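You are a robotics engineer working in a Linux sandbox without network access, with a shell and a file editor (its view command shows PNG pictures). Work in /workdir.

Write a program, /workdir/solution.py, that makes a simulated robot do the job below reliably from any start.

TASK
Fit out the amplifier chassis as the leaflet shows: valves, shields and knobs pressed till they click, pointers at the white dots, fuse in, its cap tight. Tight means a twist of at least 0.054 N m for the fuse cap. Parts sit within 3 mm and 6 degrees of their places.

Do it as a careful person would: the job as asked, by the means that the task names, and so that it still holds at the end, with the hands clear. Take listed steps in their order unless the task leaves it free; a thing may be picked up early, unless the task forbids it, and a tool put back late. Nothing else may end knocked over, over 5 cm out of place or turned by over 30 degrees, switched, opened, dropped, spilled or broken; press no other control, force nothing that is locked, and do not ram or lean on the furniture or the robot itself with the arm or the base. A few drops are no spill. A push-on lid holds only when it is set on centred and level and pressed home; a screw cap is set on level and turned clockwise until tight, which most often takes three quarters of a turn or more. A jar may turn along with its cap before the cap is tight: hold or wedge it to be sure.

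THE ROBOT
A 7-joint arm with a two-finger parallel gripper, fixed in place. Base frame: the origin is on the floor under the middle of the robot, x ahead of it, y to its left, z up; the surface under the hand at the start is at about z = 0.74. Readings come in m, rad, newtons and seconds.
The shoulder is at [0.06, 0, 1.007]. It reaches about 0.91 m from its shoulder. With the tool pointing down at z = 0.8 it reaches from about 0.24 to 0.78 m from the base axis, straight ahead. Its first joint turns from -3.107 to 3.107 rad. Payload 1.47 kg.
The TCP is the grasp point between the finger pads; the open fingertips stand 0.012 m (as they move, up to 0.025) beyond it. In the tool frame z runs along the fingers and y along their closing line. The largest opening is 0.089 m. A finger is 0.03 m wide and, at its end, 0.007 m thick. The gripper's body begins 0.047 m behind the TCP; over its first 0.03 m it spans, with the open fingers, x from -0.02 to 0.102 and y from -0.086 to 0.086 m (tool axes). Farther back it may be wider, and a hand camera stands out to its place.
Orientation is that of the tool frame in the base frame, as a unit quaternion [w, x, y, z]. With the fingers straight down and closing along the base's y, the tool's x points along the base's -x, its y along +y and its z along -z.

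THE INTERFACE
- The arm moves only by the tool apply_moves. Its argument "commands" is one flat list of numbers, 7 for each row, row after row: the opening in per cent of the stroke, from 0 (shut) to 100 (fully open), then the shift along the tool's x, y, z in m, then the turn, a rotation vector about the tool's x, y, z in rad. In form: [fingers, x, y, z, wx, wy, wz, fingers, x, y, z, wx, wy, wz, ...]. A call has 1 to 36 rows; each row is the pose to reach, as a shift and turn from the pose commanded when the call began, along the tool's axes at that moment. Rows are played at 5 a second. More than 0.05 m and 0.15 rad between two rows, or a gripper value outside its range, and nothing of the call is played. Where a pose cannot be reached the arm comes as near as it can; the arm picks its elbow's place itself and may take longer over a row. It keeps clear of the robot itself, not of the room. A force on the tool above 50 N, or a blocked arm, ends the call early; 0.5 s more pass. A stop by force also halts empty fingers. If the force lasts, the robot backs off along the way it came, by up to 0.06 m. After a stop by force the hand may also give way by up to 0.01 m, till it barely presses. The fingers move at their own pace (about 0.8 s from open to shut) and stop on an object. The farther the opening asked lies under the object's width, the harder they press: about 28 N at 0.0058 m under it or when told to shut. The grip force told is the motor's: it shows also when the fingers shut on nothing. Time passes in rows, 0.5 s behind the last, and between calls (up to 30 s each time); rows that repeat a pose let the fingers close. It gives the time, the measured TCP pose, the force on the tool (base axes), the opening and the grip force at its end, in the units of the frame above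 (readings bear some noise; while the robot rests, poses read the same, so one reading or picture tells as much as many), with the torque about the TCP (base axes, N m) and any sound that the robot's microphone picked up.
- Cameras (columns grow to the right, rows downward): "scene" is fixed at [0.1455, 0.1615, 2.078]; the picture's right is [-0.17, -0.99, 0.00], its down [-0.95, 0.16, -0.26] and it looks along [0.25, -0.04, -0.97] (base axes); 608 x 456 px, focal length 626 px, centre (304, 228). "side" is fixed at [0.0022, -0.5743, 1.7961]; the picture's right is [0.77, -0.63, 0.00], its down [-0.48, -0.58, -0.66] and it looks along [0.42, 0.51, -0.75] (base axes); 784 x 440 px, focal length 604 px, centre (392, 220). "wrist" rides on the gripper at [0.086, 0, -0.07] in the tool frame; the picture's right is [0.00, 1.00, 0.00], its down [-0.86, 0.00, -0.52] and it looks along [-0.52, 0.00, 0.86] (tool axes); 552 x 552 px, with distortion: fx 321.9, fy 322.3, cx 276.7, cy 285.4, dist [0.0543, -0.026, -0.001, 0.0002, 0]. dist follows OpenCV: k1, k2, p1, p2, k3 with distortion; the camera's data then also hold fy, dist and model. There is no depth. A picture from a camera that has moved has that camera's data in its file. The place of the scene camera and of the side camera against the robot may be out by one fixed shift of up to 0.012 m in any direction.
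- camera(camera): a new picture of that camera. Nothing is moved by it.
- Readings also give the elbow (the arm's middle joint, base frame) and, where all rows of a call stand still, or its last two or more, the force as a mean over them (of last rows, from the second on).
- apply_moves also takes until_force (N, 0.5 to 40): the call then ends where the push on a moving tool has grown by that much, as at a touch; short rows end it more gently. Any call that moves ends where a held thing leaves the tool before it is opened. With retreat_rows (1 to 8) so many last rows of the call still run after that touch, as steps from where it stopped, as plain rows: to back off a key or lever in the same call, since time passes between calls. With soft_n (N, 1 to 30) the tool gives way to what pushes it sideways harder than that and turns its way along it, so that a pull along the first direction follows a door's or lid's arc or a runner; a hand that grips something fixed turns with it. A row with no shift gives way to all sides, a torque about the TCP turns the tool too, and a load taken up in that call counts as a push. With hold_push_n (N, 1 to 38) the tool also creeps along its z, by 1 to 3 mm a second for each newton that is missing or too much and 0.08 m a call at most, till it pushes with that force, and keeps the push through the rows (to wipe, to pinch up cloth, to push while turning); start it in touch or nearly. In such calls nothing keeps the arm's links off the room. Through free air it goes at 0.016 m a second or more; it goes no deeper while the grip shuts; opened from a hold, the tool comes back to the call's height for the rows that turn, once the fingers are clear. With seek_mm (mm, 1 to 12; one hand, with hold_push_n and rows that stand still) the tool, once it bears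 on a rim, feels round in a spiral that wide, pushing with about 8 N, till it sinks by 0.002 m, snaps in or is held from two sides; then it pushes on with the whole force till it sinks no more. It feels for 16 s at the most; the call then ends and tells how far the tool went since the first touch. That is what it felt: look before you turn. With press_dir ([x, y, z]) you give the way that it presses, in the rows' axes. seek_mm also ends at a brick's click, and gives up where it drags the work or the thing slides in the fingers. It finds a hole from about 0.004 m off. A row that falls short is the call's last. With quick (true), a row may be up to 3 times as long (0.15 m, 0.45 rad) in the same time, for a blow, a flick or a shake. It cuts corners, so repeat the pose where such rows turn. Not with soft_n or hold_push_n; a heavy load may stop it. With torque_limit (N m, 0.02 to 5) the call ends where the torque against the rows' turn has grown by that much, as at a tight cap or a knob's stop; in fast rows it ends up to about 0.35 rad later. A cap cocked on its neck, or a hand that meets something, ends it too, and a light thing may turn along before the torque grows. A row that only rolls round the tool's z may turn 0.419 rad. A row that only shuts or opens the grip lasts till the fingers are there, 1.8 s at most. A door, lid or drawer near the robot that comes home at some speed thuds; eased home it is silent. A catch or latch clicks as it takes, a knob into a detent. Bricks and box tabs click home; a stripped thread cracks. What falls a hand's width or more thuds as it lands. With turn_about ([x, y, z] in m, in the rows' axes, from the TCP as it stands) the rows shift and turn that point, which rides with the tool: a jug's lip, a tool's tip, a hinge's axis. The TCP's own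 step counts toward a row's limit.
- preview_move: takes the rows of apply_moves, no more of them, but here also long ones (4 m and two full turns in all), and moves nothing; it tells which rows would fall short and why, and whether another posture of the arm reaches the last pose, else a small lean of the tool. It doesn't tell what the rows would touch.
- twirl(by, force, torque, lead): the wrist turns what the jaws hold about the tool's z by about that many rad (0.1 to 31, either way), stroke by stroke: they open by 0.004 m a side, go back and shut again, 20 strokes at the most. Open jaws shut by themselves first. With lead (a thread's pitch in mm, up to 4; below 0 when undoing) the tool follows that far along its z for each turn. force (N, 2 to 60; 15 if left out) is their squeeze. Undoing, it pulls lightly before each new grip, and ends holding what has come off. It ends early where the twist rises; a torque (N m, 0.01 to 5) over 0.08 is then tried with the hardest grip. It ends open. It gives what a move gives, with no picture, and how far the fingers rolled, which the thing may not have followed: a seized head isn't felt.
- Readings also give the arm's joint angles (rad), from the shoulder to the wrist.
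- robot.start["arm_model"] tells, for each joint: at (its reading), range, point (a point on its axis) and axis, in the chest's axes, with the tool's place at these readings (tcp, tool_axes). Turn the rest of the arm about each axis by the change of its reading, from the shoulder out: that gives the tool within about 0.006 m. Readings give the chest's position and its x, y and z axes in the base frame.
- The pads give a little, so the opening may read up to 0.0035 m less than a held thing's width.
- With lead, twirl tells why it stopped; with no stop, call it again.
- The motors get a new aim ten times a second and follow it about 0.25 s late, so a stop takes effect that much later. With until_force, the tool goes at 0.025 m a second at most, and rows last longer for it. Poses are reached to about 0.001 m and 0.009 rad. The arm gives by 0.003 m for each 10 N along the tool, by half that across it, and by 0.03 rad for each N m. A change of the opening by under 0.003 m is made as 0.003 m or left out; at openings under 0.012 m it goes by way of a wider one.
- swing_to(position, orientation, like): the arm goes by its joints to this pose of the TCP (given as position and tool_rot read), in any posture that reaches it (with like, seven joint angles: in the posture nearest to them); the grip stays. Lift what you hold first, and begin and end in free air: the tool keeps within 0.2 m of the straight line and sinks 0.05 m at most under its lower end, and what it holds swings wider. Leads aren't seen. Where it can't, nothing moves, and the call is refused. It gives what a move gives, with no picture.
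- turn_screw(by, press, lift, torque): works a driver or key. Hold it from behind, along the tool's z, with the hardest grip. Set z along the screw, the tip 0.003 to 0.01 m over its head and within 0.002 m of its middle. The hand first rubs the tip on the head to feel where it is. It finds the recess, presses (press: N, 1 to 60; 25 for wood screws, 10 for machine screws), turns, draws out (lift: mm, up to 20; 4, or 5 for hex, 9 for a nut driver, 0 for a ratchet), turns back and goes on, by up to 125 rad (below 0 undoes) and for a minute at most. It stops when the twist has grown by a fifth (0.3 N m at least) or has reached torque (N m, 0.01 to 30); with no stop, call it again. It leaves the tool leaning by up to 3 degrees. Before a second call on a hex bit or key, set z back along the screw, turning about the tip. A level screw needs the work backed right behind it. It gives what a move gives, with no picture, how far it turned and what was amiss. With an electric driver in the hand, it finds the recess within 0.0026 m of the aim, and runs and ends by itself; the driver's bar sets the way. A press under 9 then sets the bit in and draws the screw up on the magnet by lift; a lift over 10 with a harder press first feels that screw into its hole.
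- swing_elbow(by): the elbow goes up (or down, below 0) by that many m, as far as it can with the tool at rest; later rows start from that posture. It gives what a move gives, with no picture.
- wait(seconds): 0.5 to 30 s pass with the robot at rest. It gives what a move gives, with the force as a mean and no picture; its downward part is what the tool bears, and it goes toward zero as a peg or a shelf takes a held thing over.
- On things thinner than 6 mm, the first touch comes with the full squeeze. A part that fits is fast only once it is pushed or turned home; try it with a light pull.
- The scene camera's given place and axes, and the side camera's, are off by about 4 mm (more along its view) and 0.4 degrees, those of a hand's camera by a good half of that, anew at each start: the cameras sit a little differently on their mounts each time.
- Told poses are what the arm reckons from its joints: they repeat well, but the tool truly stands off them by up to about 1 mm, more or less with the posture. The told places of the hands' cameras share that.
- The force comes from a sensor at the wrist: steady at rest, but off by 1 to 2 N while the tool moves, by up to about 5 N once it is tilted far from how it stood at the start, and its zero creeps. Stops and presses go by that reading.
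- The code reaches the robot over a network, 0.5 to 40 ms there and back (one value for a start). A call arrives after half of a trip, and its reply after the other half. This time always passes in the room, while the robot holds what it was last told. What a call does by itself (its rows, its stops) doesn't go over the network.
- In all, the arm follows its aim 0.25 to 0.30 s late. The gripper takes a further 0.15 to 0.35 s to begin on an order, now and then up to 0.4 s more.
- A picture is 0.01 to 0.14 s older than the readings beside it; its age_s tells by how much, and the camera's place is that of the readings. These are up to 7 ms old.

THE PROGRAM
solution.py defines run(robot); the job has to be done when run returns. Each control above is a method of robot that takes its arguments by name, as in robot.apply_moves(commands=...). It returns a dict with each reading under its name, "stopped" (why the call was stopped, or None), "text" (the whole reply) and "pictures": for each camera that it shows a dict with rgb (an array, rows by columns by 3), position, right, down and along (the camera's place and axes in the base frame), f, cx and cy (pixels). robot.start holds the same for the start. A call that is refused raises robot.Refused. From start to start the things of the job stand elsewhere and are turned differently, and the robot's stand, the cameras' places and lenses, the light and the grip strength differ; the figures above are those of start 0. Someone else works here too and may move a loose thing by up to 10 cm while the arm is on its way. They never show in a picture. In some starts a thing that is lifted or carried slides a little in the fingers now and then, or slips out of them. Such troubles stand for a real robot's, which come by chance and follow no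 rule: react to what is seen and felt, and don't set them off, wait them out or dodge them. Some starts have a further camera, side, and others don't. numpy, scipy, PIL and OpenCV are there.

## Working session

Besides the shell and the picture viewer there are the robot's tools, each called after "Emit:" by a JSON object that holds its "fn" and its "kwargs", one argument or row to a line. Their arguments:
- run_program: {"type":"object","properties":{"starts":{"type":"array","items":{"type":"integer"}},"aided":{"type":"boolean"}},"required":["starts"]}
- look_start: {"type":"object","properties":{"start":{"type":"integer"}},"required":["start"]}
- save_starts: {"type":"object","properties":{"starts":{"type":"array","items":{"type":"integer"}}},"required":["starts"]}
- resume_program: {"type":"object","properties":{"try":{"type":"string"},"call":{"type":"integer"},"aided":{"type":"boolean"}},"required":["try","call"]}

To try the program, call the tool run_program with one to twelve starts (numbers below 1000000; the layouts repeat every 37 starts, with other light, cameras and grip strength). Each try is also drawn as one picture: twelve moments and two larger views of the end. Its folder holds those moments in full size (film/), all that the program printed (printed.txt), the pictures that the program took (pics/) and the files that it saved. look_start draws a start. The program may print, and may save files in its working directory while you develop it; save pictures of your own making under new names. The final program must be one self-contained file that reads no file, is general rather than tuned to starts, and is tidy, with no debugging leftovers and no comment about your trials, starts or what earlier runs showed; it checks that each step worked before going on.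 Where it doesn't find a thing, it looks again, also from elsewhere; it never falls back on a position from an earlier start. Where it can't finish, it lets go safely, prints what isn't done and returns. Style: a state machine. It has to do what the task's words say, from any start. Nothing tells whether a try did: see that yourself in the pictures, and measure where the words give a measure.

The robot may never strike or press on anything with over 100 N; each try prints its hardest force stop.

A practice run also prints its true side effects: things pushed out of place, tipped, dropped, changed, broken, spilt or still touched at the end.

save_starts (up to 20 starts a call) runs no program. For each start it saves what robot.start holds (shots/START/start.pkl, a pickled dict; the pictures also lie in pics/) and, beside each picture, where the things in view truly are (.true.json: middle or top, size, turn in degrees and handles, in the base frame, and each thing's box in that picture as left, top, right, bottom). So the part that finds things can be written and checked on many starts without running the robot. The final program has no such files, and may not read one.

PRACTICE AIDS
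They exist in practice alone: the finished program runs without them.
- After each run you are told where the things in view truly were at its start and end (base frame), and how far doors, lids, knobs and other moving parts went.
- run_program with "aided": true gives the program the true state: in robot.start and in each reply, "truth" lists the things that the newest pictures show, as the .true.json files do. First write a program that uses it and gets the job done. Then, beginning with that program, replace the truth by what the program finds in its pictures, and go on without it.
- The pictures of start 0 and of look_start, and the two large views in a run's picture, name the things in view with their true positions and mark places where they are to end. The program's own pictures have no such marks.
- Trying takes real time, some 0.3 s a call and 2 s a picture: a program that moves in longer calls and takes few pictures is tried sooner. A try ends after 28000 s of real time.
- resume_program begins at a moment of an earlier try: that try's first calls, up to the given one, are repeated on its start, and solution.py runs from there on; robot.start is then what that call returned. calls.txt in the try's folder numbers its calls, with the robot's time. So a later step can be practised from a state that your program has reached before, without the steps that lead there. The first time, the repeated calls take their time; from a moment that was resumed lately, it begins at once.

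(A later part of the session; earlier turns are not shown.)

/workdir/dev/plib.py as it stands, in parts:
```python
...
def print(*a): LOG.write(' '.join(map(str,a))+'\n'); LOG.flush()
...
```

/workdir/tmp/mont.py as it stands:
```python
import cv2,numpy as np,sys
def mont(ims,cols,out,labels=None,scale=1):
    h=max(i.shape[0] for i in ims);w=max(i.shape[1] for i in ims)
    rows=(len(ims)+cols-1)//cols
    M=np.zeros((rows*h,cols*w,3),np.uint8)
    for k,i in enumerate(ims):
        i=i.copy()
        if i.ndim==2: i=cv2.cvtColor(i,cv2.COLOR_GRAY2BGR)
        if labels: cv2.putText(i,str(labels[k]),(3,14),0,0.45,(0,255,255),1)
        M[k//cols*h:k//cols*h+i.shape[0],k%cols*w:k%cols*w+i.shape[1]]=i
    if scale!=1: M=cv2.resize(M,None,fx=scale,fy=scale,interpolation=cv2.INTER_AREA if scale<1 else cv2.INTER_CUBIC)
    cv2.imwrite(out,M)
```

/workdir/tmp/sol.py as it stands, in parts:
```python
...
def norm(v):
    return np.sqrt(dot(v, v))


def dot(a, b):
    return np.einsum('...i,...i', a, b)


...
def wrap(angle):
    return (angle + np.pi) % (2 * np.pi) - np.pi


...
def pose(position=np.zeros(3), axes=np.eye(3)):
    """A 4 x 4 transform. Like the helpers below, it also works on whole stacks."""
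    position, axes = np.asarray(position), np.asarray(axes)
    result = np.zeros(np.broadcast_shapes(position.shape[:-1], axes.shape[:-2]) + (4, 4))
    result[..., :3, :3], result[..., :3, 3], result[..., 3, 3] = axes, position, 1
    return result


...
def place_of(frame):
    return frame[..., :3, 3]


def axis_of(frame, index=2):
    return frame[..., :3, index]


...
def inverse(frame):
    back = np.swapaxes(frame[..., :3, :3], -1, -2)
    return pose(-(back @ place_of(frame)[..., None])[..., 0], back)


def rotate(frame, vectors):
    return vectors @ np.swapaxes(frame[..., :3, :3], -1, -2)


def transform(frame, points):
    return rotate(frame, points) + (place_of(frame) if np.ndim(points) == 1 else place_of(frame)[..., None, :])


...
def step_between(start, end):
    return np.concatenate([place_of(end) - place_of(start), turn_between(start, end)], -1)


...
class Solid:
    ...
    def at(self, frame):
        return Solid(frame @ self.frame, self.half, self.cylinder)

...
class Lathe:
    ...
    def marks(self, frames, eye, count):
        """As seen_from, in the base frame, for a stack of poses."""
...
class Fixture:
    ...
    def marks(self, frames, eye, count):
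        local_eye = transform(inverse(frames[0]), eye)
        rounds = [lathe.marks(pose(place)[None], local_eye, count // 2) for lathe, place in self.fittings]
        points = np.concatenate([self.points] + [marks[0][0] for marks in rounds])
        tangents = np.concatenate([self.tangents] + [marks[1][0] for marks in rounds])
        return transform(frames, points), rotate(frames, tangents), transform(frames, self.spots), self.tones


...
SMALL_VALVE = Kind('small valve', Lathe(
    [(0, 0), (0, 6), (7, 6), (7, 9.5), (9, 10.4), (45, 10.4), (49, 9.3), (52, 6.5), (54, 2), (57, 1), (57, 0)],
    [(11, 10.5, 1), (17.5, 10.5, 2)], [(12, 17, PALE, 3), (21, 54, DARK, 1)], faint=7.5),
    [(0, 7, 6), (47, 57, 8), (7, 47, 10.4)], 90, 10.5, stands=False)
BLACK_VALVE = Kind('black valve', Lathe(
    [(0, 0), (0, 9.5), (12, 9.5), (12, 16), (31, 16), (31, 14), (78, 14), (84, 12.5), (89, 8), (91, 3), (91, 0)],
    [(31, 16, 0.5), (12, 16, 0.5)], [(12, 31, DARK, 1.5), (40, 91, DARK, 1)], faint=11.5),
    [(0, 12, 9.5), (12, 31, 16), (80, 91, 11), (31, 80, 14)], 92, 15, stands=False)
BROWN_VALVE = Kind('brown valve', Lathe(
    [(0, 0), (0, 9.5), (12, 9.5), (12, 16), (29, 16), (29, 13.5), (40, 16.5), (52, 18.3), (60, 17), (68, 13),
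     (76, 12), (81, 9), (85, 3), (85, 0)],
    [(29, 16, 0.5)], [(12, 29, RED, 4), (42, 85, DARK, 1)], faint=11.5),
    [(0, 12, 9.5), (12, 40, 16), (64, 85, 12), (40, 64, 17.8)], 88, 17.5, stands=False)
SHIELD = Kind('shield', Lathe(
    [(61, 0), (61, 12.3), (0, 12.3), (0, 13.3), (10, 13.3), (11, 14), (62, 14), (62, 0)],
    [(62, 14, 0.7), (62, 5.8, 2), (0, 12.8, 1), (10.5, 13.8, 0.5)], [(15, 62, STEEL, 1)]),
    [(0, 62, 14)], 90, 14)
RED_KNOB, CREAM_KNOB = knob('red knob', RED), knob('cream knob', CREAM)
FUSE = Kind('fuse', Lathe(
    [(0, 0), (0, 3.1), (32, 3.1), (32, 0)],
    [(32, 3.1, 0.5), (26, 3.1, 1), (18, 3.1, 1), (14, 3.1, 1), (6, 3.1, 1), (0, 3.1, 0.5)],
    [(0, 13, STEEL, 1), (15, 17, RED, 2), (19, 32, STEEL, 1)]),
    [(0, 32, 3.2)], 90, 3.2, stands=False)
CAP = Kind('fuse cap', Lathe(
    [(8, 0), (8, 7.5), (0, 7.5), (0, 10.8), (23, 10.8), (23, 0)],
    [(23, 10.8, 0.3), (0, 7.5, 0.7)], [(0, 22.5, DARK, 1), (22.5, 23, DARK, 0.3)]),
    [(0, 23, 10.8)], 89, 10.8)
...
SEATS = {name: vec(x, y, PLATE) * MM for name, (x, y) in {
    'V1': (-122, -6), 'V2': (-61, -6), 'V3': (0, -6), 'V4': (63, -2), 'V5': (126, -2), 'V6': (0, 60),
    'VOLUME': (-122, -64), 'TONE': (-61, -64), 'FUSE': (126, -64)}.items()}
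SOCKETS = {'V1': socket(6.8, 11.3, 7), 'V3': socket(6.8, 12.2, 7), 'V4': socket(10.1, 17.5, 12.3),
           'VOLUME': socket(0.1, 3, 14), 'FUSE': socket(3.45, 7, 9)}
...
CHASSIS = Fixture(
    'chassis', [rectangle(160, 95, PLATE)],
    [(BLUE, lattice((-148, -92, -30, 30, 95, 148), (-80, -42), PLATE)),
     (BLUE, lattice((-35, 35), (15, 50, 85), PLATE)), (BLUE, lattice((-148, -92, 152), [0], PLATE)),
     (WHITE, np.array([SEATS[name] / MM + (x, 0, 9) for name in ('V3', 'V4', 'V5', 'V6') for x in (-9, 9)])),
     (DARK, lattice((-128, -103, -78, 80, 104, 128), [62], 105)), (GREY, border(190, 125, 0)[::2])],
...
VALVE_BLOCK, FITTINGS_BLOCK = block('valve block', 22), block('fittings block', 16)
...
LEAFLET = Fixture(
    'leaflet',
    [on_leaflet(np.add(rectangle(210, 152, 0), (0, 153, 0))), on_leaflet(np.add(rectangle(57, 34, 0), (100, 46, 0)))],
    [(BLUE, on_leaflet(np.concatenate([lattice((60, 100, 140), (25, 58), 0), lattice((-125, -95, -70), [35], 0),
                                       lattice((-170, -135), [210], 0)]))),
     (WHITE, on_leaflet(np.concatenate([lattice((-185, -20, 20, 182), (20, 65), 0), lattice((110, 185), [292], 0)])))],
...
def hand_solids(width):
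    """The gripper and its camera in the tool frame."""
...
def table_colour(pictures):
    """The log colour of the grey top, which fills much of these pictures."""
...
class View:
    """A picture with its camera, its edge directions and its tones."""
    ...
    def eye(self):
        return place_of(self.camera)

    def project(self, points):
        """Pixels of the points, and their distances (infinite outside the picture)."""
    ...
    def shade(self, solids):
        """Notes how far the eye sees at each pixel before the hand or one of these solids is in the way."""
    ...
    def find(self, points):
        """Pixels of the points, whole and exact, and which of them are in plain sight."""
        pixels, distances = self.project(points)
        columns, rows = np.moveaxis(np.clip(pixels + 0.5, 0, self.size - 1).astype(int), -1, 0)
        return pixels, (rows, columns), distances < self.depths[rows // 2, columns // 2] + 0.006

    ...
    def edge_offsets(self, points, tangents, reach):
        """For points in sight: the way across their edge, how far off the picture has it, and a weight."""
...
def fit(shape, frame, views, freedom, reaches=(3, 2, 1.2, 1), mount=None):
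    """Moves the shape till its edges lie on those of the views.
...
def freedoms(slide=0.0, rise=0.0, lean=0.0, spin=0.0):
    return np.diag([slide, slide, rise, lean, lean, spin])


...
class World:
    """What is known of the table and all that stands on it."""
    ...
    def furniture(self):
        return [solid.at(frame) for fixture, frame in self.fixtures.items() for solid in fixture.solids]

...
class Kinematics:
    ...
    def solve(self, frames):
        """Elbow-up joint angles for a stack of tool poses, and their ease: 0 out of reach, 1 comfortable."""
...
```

Emit:
{"fn": "run_program", "kwargs": {
  "starts": [1,2,13,14,17,20,21,22,24,25,31,33],
  "aided": true
}}

```text
start 1: the program ran to its end; ended at 82 s after 58 calls; force stops 0; side effects: none; picture: runs/011_start1/film.png
truly, at the start (base frame, m): amplifier chassis middle [0.353, 0.417, 0.796], turned -46.0 degrees; amplifier fuse middle [0.465, 0.192, 0.761], turned -41.0 degrees; small valve middle [0.267, 0.596, 0.75], turned -61.0 degrees; small valve middle [0.112, 0.616, 0.784], turned -41.0 degrees; small valve middle [0.189, 0.525, 0.751], turned 49.0 degrees; valve shield middle [0.549, 0.287, 0.787], turned -41.0 degrees; valve shield middle [0.601, 0.241, 0.787], turned -41.0 degrees; black output valve middle [0.154, 0.665, 0.795], turned -41.0 degrees; black output valve middle [0.07, 0.566, 0.795], turned -41.0 degrees; brown rectifier valve middle [0.165, 0.57, 0.792], turned -41.0 degrees; red knob middle [0.558, 0.192, 0.766], turned 9.0 degrees; cream knob middle [0.483, 0.286, 0.751], turned 38.0 degrees; fuse cap middle [0.497, 0.093, 0.751], turned 70.0 degrees; fittings block middle [0.532, 0.216, 0.748], turned -41.0 degrees
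truly, at the end (base frame, m): amplifier chassis middle [0.353, 0.417, 0.796], turned -46.0 degrees; amplifier fuse middle [0.465, 0.192, 0.761], turned -41.0 degrees; small valve middle [0.267, 0.596, 0.75], turned -61.0 degrees; small valve middle [0.112, 0.616, 0.784], turned -41.0 degrees; small valve middle [0.189, 0.525, 0.751], turned 49.0 degrees; valve shield middle [0.549, 0.287, 0.787], turned -41.0 degrees; valve shield middle [0.601, 0.241, 0.787], turned -41.0 degrees; black output valve middle [0.154, 0.665, 0.795], turned -41.0 degrees; black output valve middle [0.07, 0.566, 0.795], turned -41.0 degrees; brown rectifier valve middle [0.165, 0.57, 0.792], turned -41.0 degrees; red knob middle [0.558, 0.192, 0.766], turned 9.0 degrees; cream knob middle [0.483, 0.286, 0.751], turned 38.0 degrees; fuse cap middle [0.497, 0.093, 0.751], turned 70.0 degrees; fittings block middle [0.532, 0.216, 0.748], turned -41.0 degrees; amplifier leaflet middle [0.623, 0.576, 0.873], turned -54.0 degrees

start 2: the program ran to its end; ended at 78 s after 58 calls; force stops 0; side effects: none; picture: runs/011_start2/film.png
truly, at the start (base frame, m): amplifier chassis middle [0.431, 0.113, 0.796], turned 169.0 degrees; amplifier fuse middle [0.403, -0.09, 0.761], turned -90.0 degrees; small valve middle [0.543, 0.359, 0.784], turned -93.0 degrees; small valve middle [0.482, 0.433, 0.784], turned -93.0 degrees; small valve middle [0.413, 0.367, 0.784], turned -93.0 degrees; valve shield middle [0.596, -0.081, 0.754], turned -38.0 degrees; valve shield middle [0.59, -0.14, 0.763], turned 0.0 degrees; black output valve middle [0.547, 0.429, 0.795], turned -93.0 degrees; black output valve middle [0.369, 0.494, 0.755], turned 106.0 degrees; brown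 rectifier valve middle [0.478, 0.363, 0.792], turned -93.0 degrees; red knob middle [0.465, -0.16, 0.766], turned -40.0 degrees; cream knob middle [0.472, -0.059, 0.766], turned 23.0 degrees; fuse cap middle [0.288, -0.148, 0.751], turned 138.0 degrees; fittings block middle [0.465, -0.125, 0.748], turned -90.0 degrees
truly, at the end (base frame, m): amplifier chassis middle [0.431, 0.113, 0.796], turned 169.0 degrees; amplifier fuse middle [0.403, -0.09, 0.761], turned -90.0 degrees; small valve middle [0.543, 0.359, 0.784], turned -93.0 degrees; small valve middle [0.482, 0.433, 0.784], turned -93.0 degrees; small valve middle [0.413, 0.367, 0.784], turned -93.0 degrees; valve shield middle [0.596, -0.081, 0.754], turned -38.0 degrees; valve shield middle [0.59, -0.14, 0.763], turned 0.0 degrees; black output valve middle [0.547, 0.429, 0.795], turned -93.0 degrees; black output valve middle [0.369, 0.494, 0.755], turned 106.0 degrees; brown rectifier valve middle [0.478, 0.363, 0.792], turned -93.0 degrees; red knob middle [0.465, -0.16, 0.766], turned -40.0 degrees; cream knob middle [0.472, -0.059, 0.766], turned 23.0 degrees; fuse cap middle [0.288, -0.148, 0.751], turned 138.0 degrees; fittings block middle [0.465, -0.125, 0.748], turned -90.0 degrees; amplifier leaflet middle [0.732, 0.255, 0.873], turned -88.0 degrees

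start 13: the program ran to its end; ended at 84 s after 59 calls; force stops 0; side effects: none; picture: runs/011_start13/film.png
truly, at the start (base frame, m): amplifier chassis middle [0.29, 0.441, 0.796], turned -120.0 degrees; amplifier fuse middle [0.407, 0.219, 0.761], turned -45.0 degrees; small valve middle [0.233, 0.673, 0.75], turned 38.0 degrees; small valve middle [0.074, 0.654, 0.784], turned -45.0 degrees; small valve middle [0.102, 0.508, 0.75], turned 110.0 degrees; valve shield middle [0.496, 0.309, 0.787], turned -45.0 degrees; valve shield middle [0.546, 0.26, 0.787], turned -45.0 degrees; black output valve middle [0.12, 0.7, 0.795], turned -45.0 degrees; black output valve middle [-0.031, 0.588, 0.756], turned 167.0 degrees; brown rectifier valve middle [0.124, 0.605, 0.792], turned -45.0 degrees; red knob middle [0.5, 0.214, 0.766], turned 5.0 degrees; cream knob middle [0.415, 0.304, 0.751], turned -146.0 degrees; fuse cap middle [0.404, 0.17, 0.767], turned 177.0 degrees; fittings block middle [0.475, 0.238, 0.748], turned -45.0 degrees
truly, at the end (base frame, m): amplifier chassis middle [0.29, 0.441, 0.796], turned -120.0 degrees; amplifier fuse middle [0.407, 0.219, 0.761], turned -45.0 degrees; small valve middle [0.233, 0.673, 0.75], turned 38.0 degrees; small valve middle [0.074, 0.654, 0.784], turned -45.0 degrees; small valve middle [0.102, 0.508, 0.75], turned 110.0 degrees; valve shield middle [0.496, 0.309, 0.787], turned -45.0 degrees; valve shield middle [0.546, 0.26, 0.787], turned -45.0 degrees; black output valve middle [0.12, 0.7, 0.795], turned -45.0 degrees; black output valve middle [-0.031, 0.588, 0.756], turned 167.0 degrees; brown rectifier valve middle [0.124, 0.605, 0.792], turned -45.0 degrees; red knob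 middle [0.5, 0.214, 0.766], turned 5.0 degrees; cream knob middle [0.415, 0.304, 0.751], turned -146.0 degrees; fuse cap middle [0.404, 0.17, 0.767], turned 177.0 degrees; fittings block middle [0.475, 0.238, 0.748], turned -45.0 degrees

start 14: the program ran to its end; ended at 83 s after 59 calls; force stops 0; side effects: none; picture: runs/011_start14/film.png
truly, at the start (base frame, m): amplifier chassis middle [0.429, 0.455, 0.796], turned -135.0 degrees; amplifier fuse middle [0.565, 0.215, 0.761], turned -42.0 degrees; small valve middle [0.381, 0.64, 0.75], turned 48.0 degrees; small valve middle [0.217, 0.653, 0.784], turned -50.0 degrees; small valve middle [0.275, 0.546, 0.751], turned -133.0 degrees; valve shield middle [0.641, 0.488, 0.754], turned 95.0 degrees; valve shield middle [0.701, 0.264, 0.787], turned -42.0 degrees; black output valve middle [0.267, 0.694, 0.795], turned -50.0 degrees; black output valve middle [0.167, 0.611, 0.795], turned -50.0 degrees; brown rectifier valve middle [0.262, 0.599, 0.792], turned -50.0 degrees; red knob middle [0.658, 0.215, 0.766], turned 8.0 degrees; cream knob middle [0.606, 0.261, 0.766], turned -112.0 degrees; fuse cap middle [0.635, 0.075, 0.751], turned -105.0 degrees; fittings block middle [0.632, 0.238, 0.748], turned -42.0 degrees
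truly, at the end (base frame, m): amplifier chassis middle [0.429, 0.455, 0.796], turned -135.0 degrees; amplifier fuse middle [0.565, 0.215, 0.761], turned -42.0 degrees; small valve middle [0.381, 0.64, 0.75], turned 48.0 degrees; small valve middle [0.217, 0.653, 0.784], turned -50.0 degrees; small valve middle [0.275, 0.546, 0.751], turned -133.0 degrees; valve shield middle [0.641, 0.488, 0.754], turned 95.0 degrees; valve shield middle [0.701, 0.264, 0.787], turned -42.0 degrees; black output valve middle [0.267, 0.694, 0.795], turned -50.0 degrees; black output valve middle [0.167, 0.611, 0.795], turned -50.0 degrees; brown rectifier valve middle [0.262, 0.599, 0.792], turned -50.0 degrees; red knob middle [0.658, 0.215, 0.766], turned 8.0 degrees; cream knob middle [0.606, 0.261, 0.766], turned -112.0 degrees; fuse cap middle [0.635, 0.075, 0.751], turned -105.0 degrees; fittings block middle [0.632, 0.238, 0.748], turned -42.0 degrees

start 17: the program ran to its end; ended at 81 s after 60 calls; force stops 0; side effects: none; picture: runs/011_start17/film.png
truly, at the start (base frame, m): amplifier chassis middle [0.485, 0.0, 0.796], turned -90.0 degrees; amplifier fuse middle [0.424, -0.27, 0.761], turned -81.0 degrees; small valve middle [0.592, 0.216, 0.751], turned -16.0 degrees; small valve middle [0.467, 0.323, 0.784], turned -91.0 degrees; small valve middle [0.391, 0.202, 0.751], turned 159.0 degrees; valve shield middle [0.525, -0.202, 0.764], turned 99.0 degrees; valve shield middle [0.56, -0.319, 0.787], turned -81.0 degrees; black output valve middle [0.648, 0.282, 0.755], turned -96.0 degrees; black output valve middle [0.402, 0.324, 0.795], turned -91.0 degrees; brown rectifier valve middle [0.466, 0.253, 0.792], turned -91.0 degrees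; red knob middle [0.496, -0.329, 0.766], turned -31.0 degrees; cream knob middle [0.485, -0.26, 0.766], turned -151.0 degrees; fuse cap middle [0.382, -0.346, 0.751], turned -159.0 degrees; fittings block middle [0.491, -0.295, 0.748], turned -81.0 degrees
truly, at the end (base frame, m): amplifier chassis middle [0.485, 0.0, 0.796], turned -90.0 degrees; amplifier fuse middle [0.424, -0.27, 0.761], turned -81.0 degrees; small valve middle [0.592, 0.216, 0.751], turned -16.0 degrees; small valve middle [0.467, 0.323, 0.784], turned -91.0 degrees; small valve middle [0.391, 0.202, 0.751], turned 159.0 degrees; valve shield middle [0.525, -0.202, 0.764], turned 99.0 degrees; valve shield middle [0.56, -0.319, 0.787], turned -81.0 degrees; black output valve middle [0.648, 0.282, 0.755], turned -96.0 degrees; black output valve middle [0.402, 0.324, 0.795], turned -91.0 degrees; brown rectifier valve middle [0.466, 0.253, 0.792], turned -91.0 degrees; red knob middle [0.496, -0.329, 0.766], turned -31.0 degrees; cream knob middle [0.485, -0.26, 0.766], turned -151.0 degrees; fuse cap middle [0.382, -0.346, 0.751], turned -159.0 degrees; fittings block middle [0.491, -0.295, 0.748], turned -81.0 degrees

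start 20: the program ran to its end; ended at 86 s after 61 calls; force stops 0; side effects: none; picture: runs/011_start20/film.png
truly, at the start (base frame, m): amplifier chassis middle [0.387, 0.398, 0.796], turned 74.0 degrees; amplifier fuse middle [0.535, 0.187, 0.761], turned -52.0 degrees; small valve middle [0.328, 0.667, 0.75], turned 32.0 degrees; small valve middle [0.184, 0.627, 0.784], turned -49.0 degrees; small valve middle [0.18, 0.532, 0.784], turned -49.0 degrees; valve shield middle [0.691, 0.279, 0.764], turned 38.0 degrees; valve shield middle [0.678, 0.211, 0.787], turned -52.0 degrees; black output valve middle [0.234, 0.67, 0.795], turned -49.0 degrees; black output valve middle [0.075, 0.569, 0.755], turned -133.0 degrees; brown rectifier valve middle [0.23, 0.574, 0.792], turned -49.0 degrees; red knob middle [0.627, 0.171, 0.766], turned -2.0 degrees; cream knob middle [0.584, 0.226, 0.766], turned -122.0 degrees; fuse cap middle [0.57, 0.098, 0.767], turned -115.0 degrees; valve block middle [0.207, 0.601, 0.751], turned -49.0 degrees
truly, at the end (base frame, m): amplifier chassis middle [0.387, 0.398, 0.796], turned 74.0 degrees; amplifier fuse middle [0.535, 0.187, 0.761], turned -52.0 degrees; small valve middle [0.328, 0.667, 0.75], turned 32.0 degrees; small valve middle [0.184, 0.627, 0.784], turned -49.0 degrees; small valve middle [0.18, 0.532, 0.784], turned -49.0 degrees; valve shield middle [0.691, 0.279, 0.764], turned 38.0 degrees; valve shield middle [0.678, 0.211, 0.787], turned -52.0 degrees; black output valve middle [0.234, 0.67, 0.795], turned -49.0 degrees; black output valve middle [0.075, 0.569, 0.755], turned -133.0 degrees; brown rectifier valve middle [0.23, 0.574, 0.792], turned -49.0 degrees; red knob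 middle [0.627, 0.171, 0.766], turned -2.0 degrees; cream knob middle [0.584, 0.226, 0.766], turned -122.0 degrees; fuse cap middle [0.57, 0.098, 0.767], turned -115.0 degrees; valve block middle [0.207, 0.601, 0.751], turned -49.0 degrees

start 21: the program ran to its end; ended at 79 s after 58 calls; force stops 0; side effects: none; picture: runs/011_start21/film.png
truly, at the start (base frame, m): amplifier chassis middle [0.369, 0.441, 0.796], turned -155.0 degrees; amplifier fuse middle [0.49, 0.222, 0.761], turned -45.0 degrees; small valve middle [0.26, 0.681, 0.784], turned -49.0 degrees; small valve middle [0.165, 0.692, 0.784], turned -49.0 degrees; small valve middle [0.205, 0.565, 0.751], turned -152.0 degrees; valve shield middle [0.569, 0.346, 0.77], turned 149.0 degrees; valve shield middle [0.629, 0.262, 0.787], turned -45.0 degrees; black output valve middle [0.214, 0.734, 0.795], turned -49.0 degrees; black output valve middle [0.116, 0.649, 0.795], turned -49.0 degrees; brown rectifier valve middle [0.211, 0.639, 0.792], turned -49.0 degrees; red knob middle [0.583, 0.216, 0.766], turned 5.0 degrees; cream knob middle [0.493, 0.361, 0.75], turned 116.0 degrees; fuse cap middle [0.551, 0.115, 0.751], turned 10.0 degrees
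truly, at the end (base frame, m): amplifier chassis middle [0.369, 0.441, 0.796], turned -155.0 degrees; amplifier fuse middle [0.49, 0.222, 0.761], turned -45.0 degrees; small valve middle [0.26, 0.681, 0.784], turned -49.0 degrees; small valve middle [0.165, 0.692, 0.784], turned -49.0 degrees; small valve middle [0.205, 0.565, 0.751], turned -152.0 degrees; valve shield middle [0.569, 0.346, 0.77], turned 149.0 degrees; valve shield middle [0.629, 0.262, 0.787], turned -45.0 degrees; black output valve middle [0.214, 0.734, 0.795], turned -49.0 degrees; black output valve middle [0.116, 0.649, 0.795], turned -49.0 degrees; brown rectifier valve middle [0.211, 0.639, 0.792], turned -49.0 degrees; red knob middle [0.583, 0.216, 0.766], turned 5.0 degrees; cream knob middle [0.493, 0.361, 0.75], turned 116.0 degrees; fuse cap middle [0.551, 0.115, 0.751], turned 10.0 degrees; valve block middle [0.188, 0.665, 0.751], turned -49.0 degrees

start 22: the program ran to its end; ended at 77 s after 56 calls; force stops 0; side effects: none; picture: runs/011_start22/film.png
truly, at the start (base frame, m): amplifier chassis middle [0.411, 0.433, 0.796], turned -138.0 degrees; amplifier fuse middle [0.527, 0.273, 0.761], turned -46.0 degrees; small valve middle [0.293, 0.691, 0.784], turned -47.0 degrees; small valve middle [0.198, 0.698, 0.784], turned -47.0 degrees; small valve middle [0.209, 0.539, 0.751], turned 2.0 degrees; valve shield middle [0.577, 0.426, 0.754], turned 125.0 degrees; valve shield middle [0.667, 0.31, 0.787], turned -46.0 degrees; black output valve middle [0.245, 0.743, 0.795], turned -47.0 degrees; black output valve middle [0.076, 0.66, 0.755], turned 147.0 degrees; brown rectifier valve middle [0.245, 0.647, 0.792], turned -47.0 degrees;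 red knob middle [0.62, 0.265, 0.766], turned 4.0 degrees; cream knob middle [0.572, 0.315, 0.766], turned -116.0 degrees; fuse cap middle [0.533, 0.192, 0.751], turned 159.0 degrees; fittings block middle [0.596, 0.29, 0.748], turned -46.0 degrees
truly, at the end (base frame, m): amplifier chassis middle [0.411, 0.433, 0.796], turned -138.0 degrees; amplifier fuse middle [0.527, 0.273, 0.761], turned -46.0 degrees; small valve middle [0.293, 0.691, 0.784], turned -47.0 degrees; small valve middle [0.198, 0.698, 0.784], turned -47.0 degrees; small valve middle [0.209, 0.539, 0.751], turned 2.0 degrees; valve shield middle [0.577, 0.426, 0.754], turned 125.0 degrees; valve shield middle [0.667, 0.31, 0.787], turned -46.0 degrees; black output valve middle [0.245, 0.743, 0.795], turned -47.0 degrees; black output valve middle [0.076, 0.66, 0.755], turned 147.0 degrees; brown rectifier valve middle [0.245, 0.647, 0.792], turned -47.0 degrees; red knob middle [0.62, 0.265, 0.766], turned 4.0 degrees; cream knob middle [0.572, 0.315, 0.766], turned -116.0 degrees; fuse cap middle [0.533, 0.192, 0.751], turned 159.0 degrees; fittings block middle [0.596, 0.29, 0.748], turned -46.0 degrees

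start 24: the program ran to its end; ended at 79 s after 59 calls; force stops 0; side effects: none; picture: runs/011_start24/film.png
truly, at the start (base frame, m): amplifier chassis middle [0.378, 0.378, 0.796], turned -45.0 degrees; small valve middle [0.301, 0.594, 0.75], turned 18.0 degrees; small valve middle [0.145, 0.583, 0.784], turned -45.0 degrees; small valve middle [0.186, 0.435, 0.75], turned -37.0 degrees; valve shield middle [0.526, 0.274, 0.754], turned 132.0 degrees; valve shield middle [0.629, 0.191, 0.787], turned -45.0 degrees; black output valve middle [0.191, 0.629, 0.795], turned -45.0 degrees; black output valve middle [0.068, 0.483, 0.755], turned -127.0 degrees; brown rectifier valve middle [0.194, 0.534, 0.792], turned -45.0 degrees; red knob middle [0.583, 0.145, 0.766], turned 5.0 degrees; cream knob middle [0.534, 0.195, 0.766], turned -115.0 degrees; fuse cap middle [0.535, 0.031, 0.751], turned 113.0 degrees; valve block middle [0.169, 0.559, 0.751], turned -45.0 degrees
truly, at the end (base frame, m): amplifier chassis middle [0.378, 0.378, 0.796], turned -45.0 degrees; small valve middle [0.301, 0.594, 0.75], turned 18.0 degrees; small valve middle [0.145, 0.583, 0.784], turned -45.0 degrees; small valve middle [0.186, 0.435, 0.75], turned -37.0 degrees; valve shield middle [0.526, 0.274, 0.754], turned 132.0 degrees; valve shield middle [0.629, 0.191, 0.787], turned -45.0 degrees; black output valve middle [0.191, 0.629, 0.795], turned -45.0 degrees; black output valve middle [0.068, 0.483, 0.755], turned -127.0 degrees; brown rectifier valve middle [0.194, 0.534, 0.792], turned -45.0 degrees; red knob middle [0.583, 0.145, 0.766], turned 5.0 degrees; cream knob middle [0.534, 0.195, 0.766], turned -115.0 degrees; fuse cap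 middle [0.535, 0.031, 0.751], turned 113.0 degrees; valve block middle [0.169, 0.559, 0.751], turned -45.0 degrees

start 25: the program ran to its end; ended at 84 s after 60 calls; force stops 0; side effects: none; picture: runs/011_start25/film.png
truly, at the start (base frame, m): amplifier chassis middle [0.324, 0.463, 0.796], turned -46.0 degrees; small valve middle [0.158, 0.695, 0.784], turned -48.0 degrees; small valve middle [0.063, 0.704, 0.784], turned -48.0 degrees; small valve middle [0.072, 0.534, 0.75], turned -71.0 degrees; valve shield middle [0.518, 0.305, 0.787], turned -48.0 degrees; valve shield middle [0.564, 0.253, 0.787], turned -48.0 degrees; black output valve middle [0.111, 0.747, 0.795], turned -48.0 degrees; black output valve middle [-0.035, 0.564, 0.755], turned 131.0 degrees; brown rectifier valve middle [0.109, 0.652, 0.792], turned -48.0 degrees; red knob middle [0.516, 0.209, 0.766], turned 2.0 degrees; cream knob middle [0.425, 0.32, 0.751], turned -115.0 degrees; fuse cap middle [0.387, 0.08, 0.751], turned -54.0 degrees; valve block middle [0.086, 0.678, 0.751], turned -48.0 degrees
truly, at the end (base frame, m): amplifier chassis middle [0.324, 0.463, 0.796], turned -46.0 degrees; amplifier fuse middle [0.423, 0.22, 0.761], turned -48.0 degrees; small valve middle [0.158, 0.695, 0.784], turned -48.0 degrees; small valve middle [0.063, 0.704, 0.784], turned -48.0 degrees; small valve middle [0.072, 0.534, 0.75], turned -71.0 degrees; valve shield middle [0.518, 0.305, 0.787], turned -48.0 degrees; valve shield middle [0.564, 0.253, 0.787], turned -48.0 degrees; black output valve middle [0.111, 0.747, 0.795], turned -48.0 degrees; black output valve middle [-0.035, 0.564, 0.755], turned 131.0 degrees; brown rectifier valve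 middle [0.109, 0.652, 0.792], turned -48.0 degrees; red knob middle [0.516, 0.209, 0.766], turned 2.0 degrees; cream knob middle [0.425, 0.32, 0.751], turned -115.0 degrees; fuse cap middle [0.387, 0.08, 0.751], turned -54.0 degrees; valve block middle [0.086, 0.678, 0.751], turned -48.0 degrees

start 31: the program ran to its end; ended at 92 s after 62 calls; force stops 0; side effects: none; picture: runs/011_start31/film.png
truly, at the start (base frame, m): amplifier chassis middle [0.272, 0.484, 0.796], turned -45.0 degrees; amplifier fuse middle [0.384, 0.257, 0.761], turned -45.0 degrees; small valve middle [0.174, 0.652, 0.751], turned -62.0 degrees; small valve middle [0.044, 0.707, 0.784], turned -48.0 degrees; small valve middle [0.08, 0.578, 0.751], turned -147.0 degrees; valve shield middle [0.409, 0.371, 0.754], turned 136.0 degrees; valve shield middle [0.591, 0.342, 0.754], turned 38.0 degrees; black output valve middle [0.093, 0.751, 0.795], turned -48.0 degrees; black output valve middle [-0.004, 0.664, 0.795], turned -48.0 degrees; brown rectifier valve middle [0.091, 0.655, 0.792], turned -48.0 degrees; red knob middle [0.477, 0.251, 0.766], turned 5.0 degrees; cream knob middle [0.428, 0.301, 0.766], turned -115.0 degrees; fuse cap middle [0.401, 0.19, 0.767], turned -92.0 degrees; fittings block middle [0.452, 0.276, 0.748], turned -45.0 degrees
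truly, at the end (base frame, m): amplifier chassis middle [0.272, 0.484, 0.796], turned -45.0 degrees; amplifier fuse middle [0.384, 0.257, 0.761], turned -45.0 degrees; small valve middle [0.174, 0.652, 0.751], turned -62.0 degrees; small valve middle [0.044, 0.707, 0.784], turned -48.0 degrees; small valve middle [0.08, 0.578, 0.751], turned -147.0 degrees; valve shield middle [0.409, 0.371, 0.754], turned 136.0 degrees; valve shield middle [0.591, 0.342, 0.754], turned 38.0 degrees; black output valve middle [0.093, 0.751, 0.795], turned -48.0 degrees; black output valve middle [-0.004, 0.664, 0.795], turned -48.0 degrees; brown rectifier valve middle [0.091, 0.655, 0.792], turned -48.0 degrees; red knob middle [0.477, 0.251, 0.766], turned 5.0 degrees; cream knob middle [0.428, 0.301, 0.766], turned -115.0 degrees; fuse cap middle [0.401, 0.19, 0.767], turned -92.0 degrees; fittings block middle [0.452, 0.276, 0.748], turned -45.0 degrees; amplifier leaflet middle [0.473, 0.654, 0.873], turned -30.0 degrees

start 33: the program ran to its end; ended at 81 s after 58 calls; force stops 0; side effects: none; picture: runs/011_start33/film.png
truly, at the start (base frame, m): amplifier chassis middle [0.252, 0.48, 0.796], turned 55.0 degrees; amplifier fuse middle [0.375, 0.253, 0.761], turned -49.0 degrees; small valve middle [0.126, 0.698, 0.784], turned -40.0 degrees; small valve middle [0.031, 0.693, 0.784], turned -40.0 degrees; small valve middle [0.042, 0.598, 0.784], turned -40.0 degrees; valve shield middle [0.436, 0.381, 0.763], turned 137.0 degrees; valve shield middle [0.517, 0.284, 0.787], turned -49.0 degrees; black output valve middle [0.072, 0.743, 0.795], turned -40.0 degrees; black output valve middle [-0.027, 0.58, 0.756], turned 86.0 degrees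; brown rectifier valve middle [0.084, 0.648, 0.792], turned -40.0 degrees; red knob middle [0.468, 0.241, 0.766], turned 1.0 degrees; cream knob middle [0.422, 0.294, 0.766], turned -119.0 degrees; fuse cap middle [0.434, 0.111, 0.751], turned -22.0 degrees; fittings block middle [0.445, 0.268, 0.748], turned -49.0 degrees
truly, at the end (base frame, m): amplifier chassis middle [0.252, 0.48, 0.796], turned 55.0 degrees; amplifier fuse middle [0.375, 0.253, 0.761], turned -49.0 degrees; small valve middle [0.126, 0.698, 0.784], turned -40.0 degrees; small valve middle [0.031, 0.693, 0.784], turned -40.0 degrees; small valve middle [0.042, 0.598, 0.784], turned -40.0 degrees; valve shield middle [0.436, 0.381, 0.763], turned 137.0 degrees; valve shield middle [0.517, 0.284, 0.787], turned -49.0 degrees; black output valve middle [0.072, 0.743, 0.795], turned -40.0 degrees; black output valve middle [-0.027, 0.58, 0.756], turned 86.0 degrees; brown rectifier valve middle [0.084, 0.648, 0.792], turned -40.0 degrees; red knob middle [0.468, 0.241, 0.766], turned 1.0 degrees; cream knob middle [0.422, 0.294, 0.766], turned -119.0 degrees; fuse cap middle [0.434, 0.111, 0.751], turned -22.0 degrees; fittings block middle [0.445, 0.268, 0.748], turned -49.0 degrees; amplifier leaflet middle [0.544, 0.67, 0.873], turned -50.0 degrees
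```

```bash
cd /workdir
grep -l Trace runs/011*/log.txt; grep -h -c " 0 \[" runs/011*/log.txt | xargs; cd tmp; cat > d2.py <<'E'
from sol import *
import time,sys,pickle,glob
from mont import mont
np.set_printoptions(precision=2,suppress=True,linewidth=220)
S2=[1,2,4,13,14,17,20,21,22,24,25,31,33]
KN={SMALL_VALVE:'small valve',BLACK_VALVE:'black output valve',BROWN_VALVE:'brown rectifier valve',SHIELD:'valve shield',RED_KNOB:'red knob',CREAM_KNOB:'cream knob',FUSE:'amplifier fuse',CAP:'fuse cap'}
FX={'chassis':CHASSIS,'valve block':VALVE_BLOCK,'fittings block':FITTINGS_BLOCK,'leaflet':LEAFLET}
def load(f): return pickle.load(open(f,'rb'))
def run_dir(i): return i if isinstance(i,str) else f'/workdir/runs/{"010" if i==4 else "011"}_start{i}'
def pic(i,k):
    d=load(f'{run_dir(i)}/v{k:03d}.pkl');d['rgb']=cv2.imdecode(d['rgb'],1)[...,::-1];return d
def truth2(i):
    T=[]
    for f in sorted(glob.glob(run_dir(i)+'/v0*.pkl'))[:27]:
        for t in load(f)['truth']:
            if not any(u['name']==t['name'] and np.linalg.norm(np.array(u['centre'])-t['centre'])<.012 for u in T): T.append(t)
    return T
def mk(d,grey,mount=np.eye(4)):
    tool=d['tool'] if 'tool' in d else pose(d['p'],d['R'])
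    v=View(d,grey,mount,[s.at(tool) for s in hand_solids(d.get('width',d.get('w')))]);v.rgb=d['rgb'];v.tool=tool;return v
def err(f,t): return np.r_[(place_of(f)[:2]-t['centre'][:2])*1000,place_of(f)[2]*1000-740,np.degrees(wrap(np.arctan2(f[1,0],f[0,0])-np.radians(t['yaw'])))]
def crop(v,c,r,n=240,things=(),count=96):
    uv=v.project(np.array(c,float))[0];h=r*v.focal[0]/dot(c-v.eye,axis_of(v.camera));sc=n/(2*h)
    im=cv2.warpAffine(np.ascontiguousarray(v.rgb[...,::-1]),np.array([[sc,0,n/2-sc*uv[0]],[0,sc,n/2-sc*uv[1]]]),(n,n),flags=cv2.INTER_CUBIC)
    for shape,frame in things:
        p=shape.marks(frame[None],v.eye,count)[0][0];px,_,ok=v.find(p)
        for a,o in zip((px-uv)*sc+n/2,ok):
            if abs(a).max()<3000: cv2.circle(im,tuple(np.int32(np.round(a))),1,(0,255,0) if o else (0,0,255),-1)
    return im
E
cat > c1.py <<'E'
from d2 import *
out={};R={}
for i in S2:
    T=truth2(i);g=lambda n:[t for t in T if n in t['name']][0]
    F={FX[n]:f for n,f in load(run_dir(i)+'/fix.pkl').items()};w=World();w.fixtures=F
    grey=table_colour([pic(i,k) for k in range(3,9)]);mount=np.eye(4)
    V=[mk(pic(i,k),grey).shade(w.furniture()) for k in range(3,28) if k!=9]
    ch,cov=fit(CHASSIS,F[CHASSIS],V,freedoms(.01,.005,0,.1),(8,6,4,3,2,1.2,1,1),mount)
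    print(i,err(ch,g('chassis')),step_between(np.eye(4),mount)*1000,[err(F[f],g(f.name)).round(0) for f in (VALVE_BLOCK,FITTINGS_BLOCK,LEAFLET)])
    F[CHASSIS]=ch;out[i]=(grey,mount,{f.name:x for f,x in F.items()})
    for v in V[12:18]:
        for j,(l,p) in enumerate(CHASSIS.fittings):
            f=ch@pose(p);P,Tn=(c[0] for c in l.marks(f[None],v.eye,128)[:2])
            if v.find(P)[2].mean()<.9: continue
            P,N,o,m,px=v.edge_offsets(P,Tn,1.5);R.setdefault(j,[]).append(np.c_[transform(inverse(f),P)*1000,rotate(inverse(f),N),o*1000,m])
        P,N,o,m,px=v.edge_offsets(transform(ch,CHASSIS.points),rotate(ch,CHASSIS.tangents),2);R.setdefault('e',[]).append(np.c_[transform(inverse(ch),P)*1000,rotate(inverse(ch),N),o*1000,m])
    if i in (1,24): 
        ims=globals().setdefault('ims',[]);ims+=[crop(V[k],transform(ch,SEATS[n]+Z*.006),.022,260,[(SOCKETS[n],ch@pose(SEATS[n]))],64) for n,k in (('V1',12),('V3',13),('V4',14),('FUSE',14),('FUSE',15),('TONE',12))]
pickle.dump(out,open('fix2.pkl','wb'));mont(ims,6,'a.png')
for j,r in R.items():
    r=np.concatenate(r)
    if j=='e':
        for ax,s in ((0,1),(0,-1),(1,1),(1,-1)):
            k=r[:,ax]*s>abs(r[:,ax]).max()-.1;print('edge',ax,s,np.percentile(r[k,6]*np.sign(r[k,3+ax])*s,[25,50,75]))
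        continue
    rad=np.hypot(r[:,0],r[:,1]);key=np.round(rad,1)+1j*np.round(r[:,2],1);ks,c=np.unique(key,return_counts=True);ks=ks[c>.06*len(r)];k=np.isin(key,ks);r,rad,key=r[k],rad[k],key[k]
    A=np.c_[r[:,3:5],np.concatenate([np.c_[dot(r[:,3:5],r[:,:2])/rad,r[:,5]]*(key==q)[:,None] for q in ks],1)];x=np.zeros(A.shape[1])
    for _ in range(10):
        W=r[:,7]/(1+((r[:,6]-A@x)/.3)**2);x=np.linalg.solve((A.T*W)@A+np.eye(len(x)),(A.T*W)@r[:,6])
    print(j,CHASSIS.fittings[j][1][:2]*1000+x[:2],[(round(q.real+a,2),round(q.imag+b,2)) for q,(a,b) in zip(ks.tolist(),x[2:].reshape(-1,2).tolist())],'mad %.2f'%np.median(abs(r[:,6]-A@x)))
E
export OMP_NUM_THREADS=1; python c1.py
```

```text
0 0 0 0 0 0 0 0 0 0 0 0
1 [-0.06  0.1   0.76 -0.19] [-0.94  1.99  1.03 -2.68  0.42 -2.34] [array([-3.,  1.,  0.,  0.]), array([-1.,  3.,  0.,  0.]), array([ 2.,  3.,  0., -2.])]
2 [-0.5  -0.11  0.71  0.34] [ 1.18 -0.12 -1.08  2.36  0.47 -1.18] [array([-0.,  1.,  0., -1.]), array([ 2.,  1.,  0., -0.]), array([1., 2., 0., 0.])]
4 [ 1.04 -1.16 -0.21 -0.24] [ 0.88  0.74  0.57  1.76  1.29 -3.39] [array([ 2., -1.,  0., -0.]), array([ 0., -3.,  0., -0.]), array([-1., -2.,  0., -0.])]
13 [ 0.03 -0.6   1.81 -0.06] [ 0.09 -0.31  0.36  2.72  3.26 -5.04] [array([ 2., -2.,  0.,  0.]), array([ 0., -2.,  0.,  0.]), array([ 4., -6.,  0.,  0.])]
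14 [ 0.12 -0.52 -0.22 -0.56] [-0.09 -1.55 -6.42 -0.33  2.12  1.44] [array([ 1., -5.,  0., -1.]), array([-2., -2.,  0.,  0.]), array([-6.,  3.,  0., -0.])]
17 [ 0.22 -0.42  1.23 -0.07] [-0.19  0.96  3.87 -0.66  1.43  3.31] [array([-0., -1.,  0., -0.]), array([-1., -3.,  0.,  0.]), array([ 2., -3.,  0.,  0.])]
20 [-0.78 -0.08  0.75 -0.33] [-0.86 -0.69  0.44 -5.37 -1.45  2.42] [array([-2.,  1.,  0., -1.]), array([0., 3., 0., 1.]), array([ 6.,  4.,  0., -2.])]
21 [-0.15 -0.74  0.78 -0.24] [0.99 1.34 0.35 3.92 3.06 0.49] [array([ 1., -2.,  0., -1.]), array([-2., -2.,  0., -0.]), array([-3., -1.,  0.,  1.])]
22 [0.04 0.56 0.34 0.43] [ 0.78  0.37  0.7  -0.99  1.05 -1.14] [array([-2., -1.,  0., -0.]), array([-2.,  1.,  0., -0.]), array([ 3., -3.,  0.,  0.])]
24 [-0.75  0.4   0.64  0.  ] [-0.58  0.29  4.34 -1.23 -0.97 -0.75] [array([-2.,  0.,  0., -0.]), array([-1.,  1.,  0.,  0.]), array([0., 2., 0., 0.])]
25 [-0.35  0.25  0.68  0.14] [ 1.15 -0.14 -7.8  -4.03  1.   -0.89] [array([-0., -5.,  0., -1.]), array([-0.,  1.,  0.,  1.]), array([ 5., -0.,  0., -2.])]
31 [ 0.76  0.82  1.22 -0.08] [-3.42  1.38 -1.63 -0.76  2.16  4.6 ] [array([-3.,  2.,  0., -0.]), array([2., 2., 0., 1.]), array([ 4.,  1.,  0., -0.])]
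33 [ 0.66  0.71  0.36 -0.19] [ 1.18  1.5   4.05 -3.06 -0.51  3.88] [array([-3., -1.,  0.,  1.]), array([-3.,  2.,  0.,  0.]), array([ 2.,  2.,  0., -0.])]
0 [-122.06   -6.21] [(6.66, 6.44), (11.46, -0.66), (11.24, 7.59)] mad 0.24
1 [-61.    -6.23] [(6.64, 6.51), (11.84, -0.25), (11.28, 7.58)] mad 0.23
2 [ 0.01 -6.12] [(6.69, 6.43), (11.88, -0.27), (12.2, 6.8)] mad 0.14
3 [63.05 -2.04] [(10.03, 12.11), (17.44, -0.06), (17.58, 12.42)] mad 0.14
4 [126.05  -2.07] [(9.98, 12.36), (17.37, -0.03), (17.56, 12.51)] mad 0.17
5 [-0.06 59.89] [(9.92, 12.22), (17.45, 0.04), (17.63, 12.45)] mad 0.16
6 [126.14 -64.  ] [(3.02, 8.65), (3.1, 8.69), (7.01, 0.32), (7.17, 8.64)] mad 0.23
7 [-120.01  -44.23] [(3.15, -0.01)] mad 0.13
8 [-60.01 -44.15] [(3.09, 0.02)] mad 0.11
edge 0 1 [-1.69 -1.12 -0.05]
edge 0 -1 [-1.6  -1.24 -0.12]
edge 1 1 [-2.03 -1.78 -1.39]
edge 1 -1 [-1.17 -0.66 -0.2 ]
```

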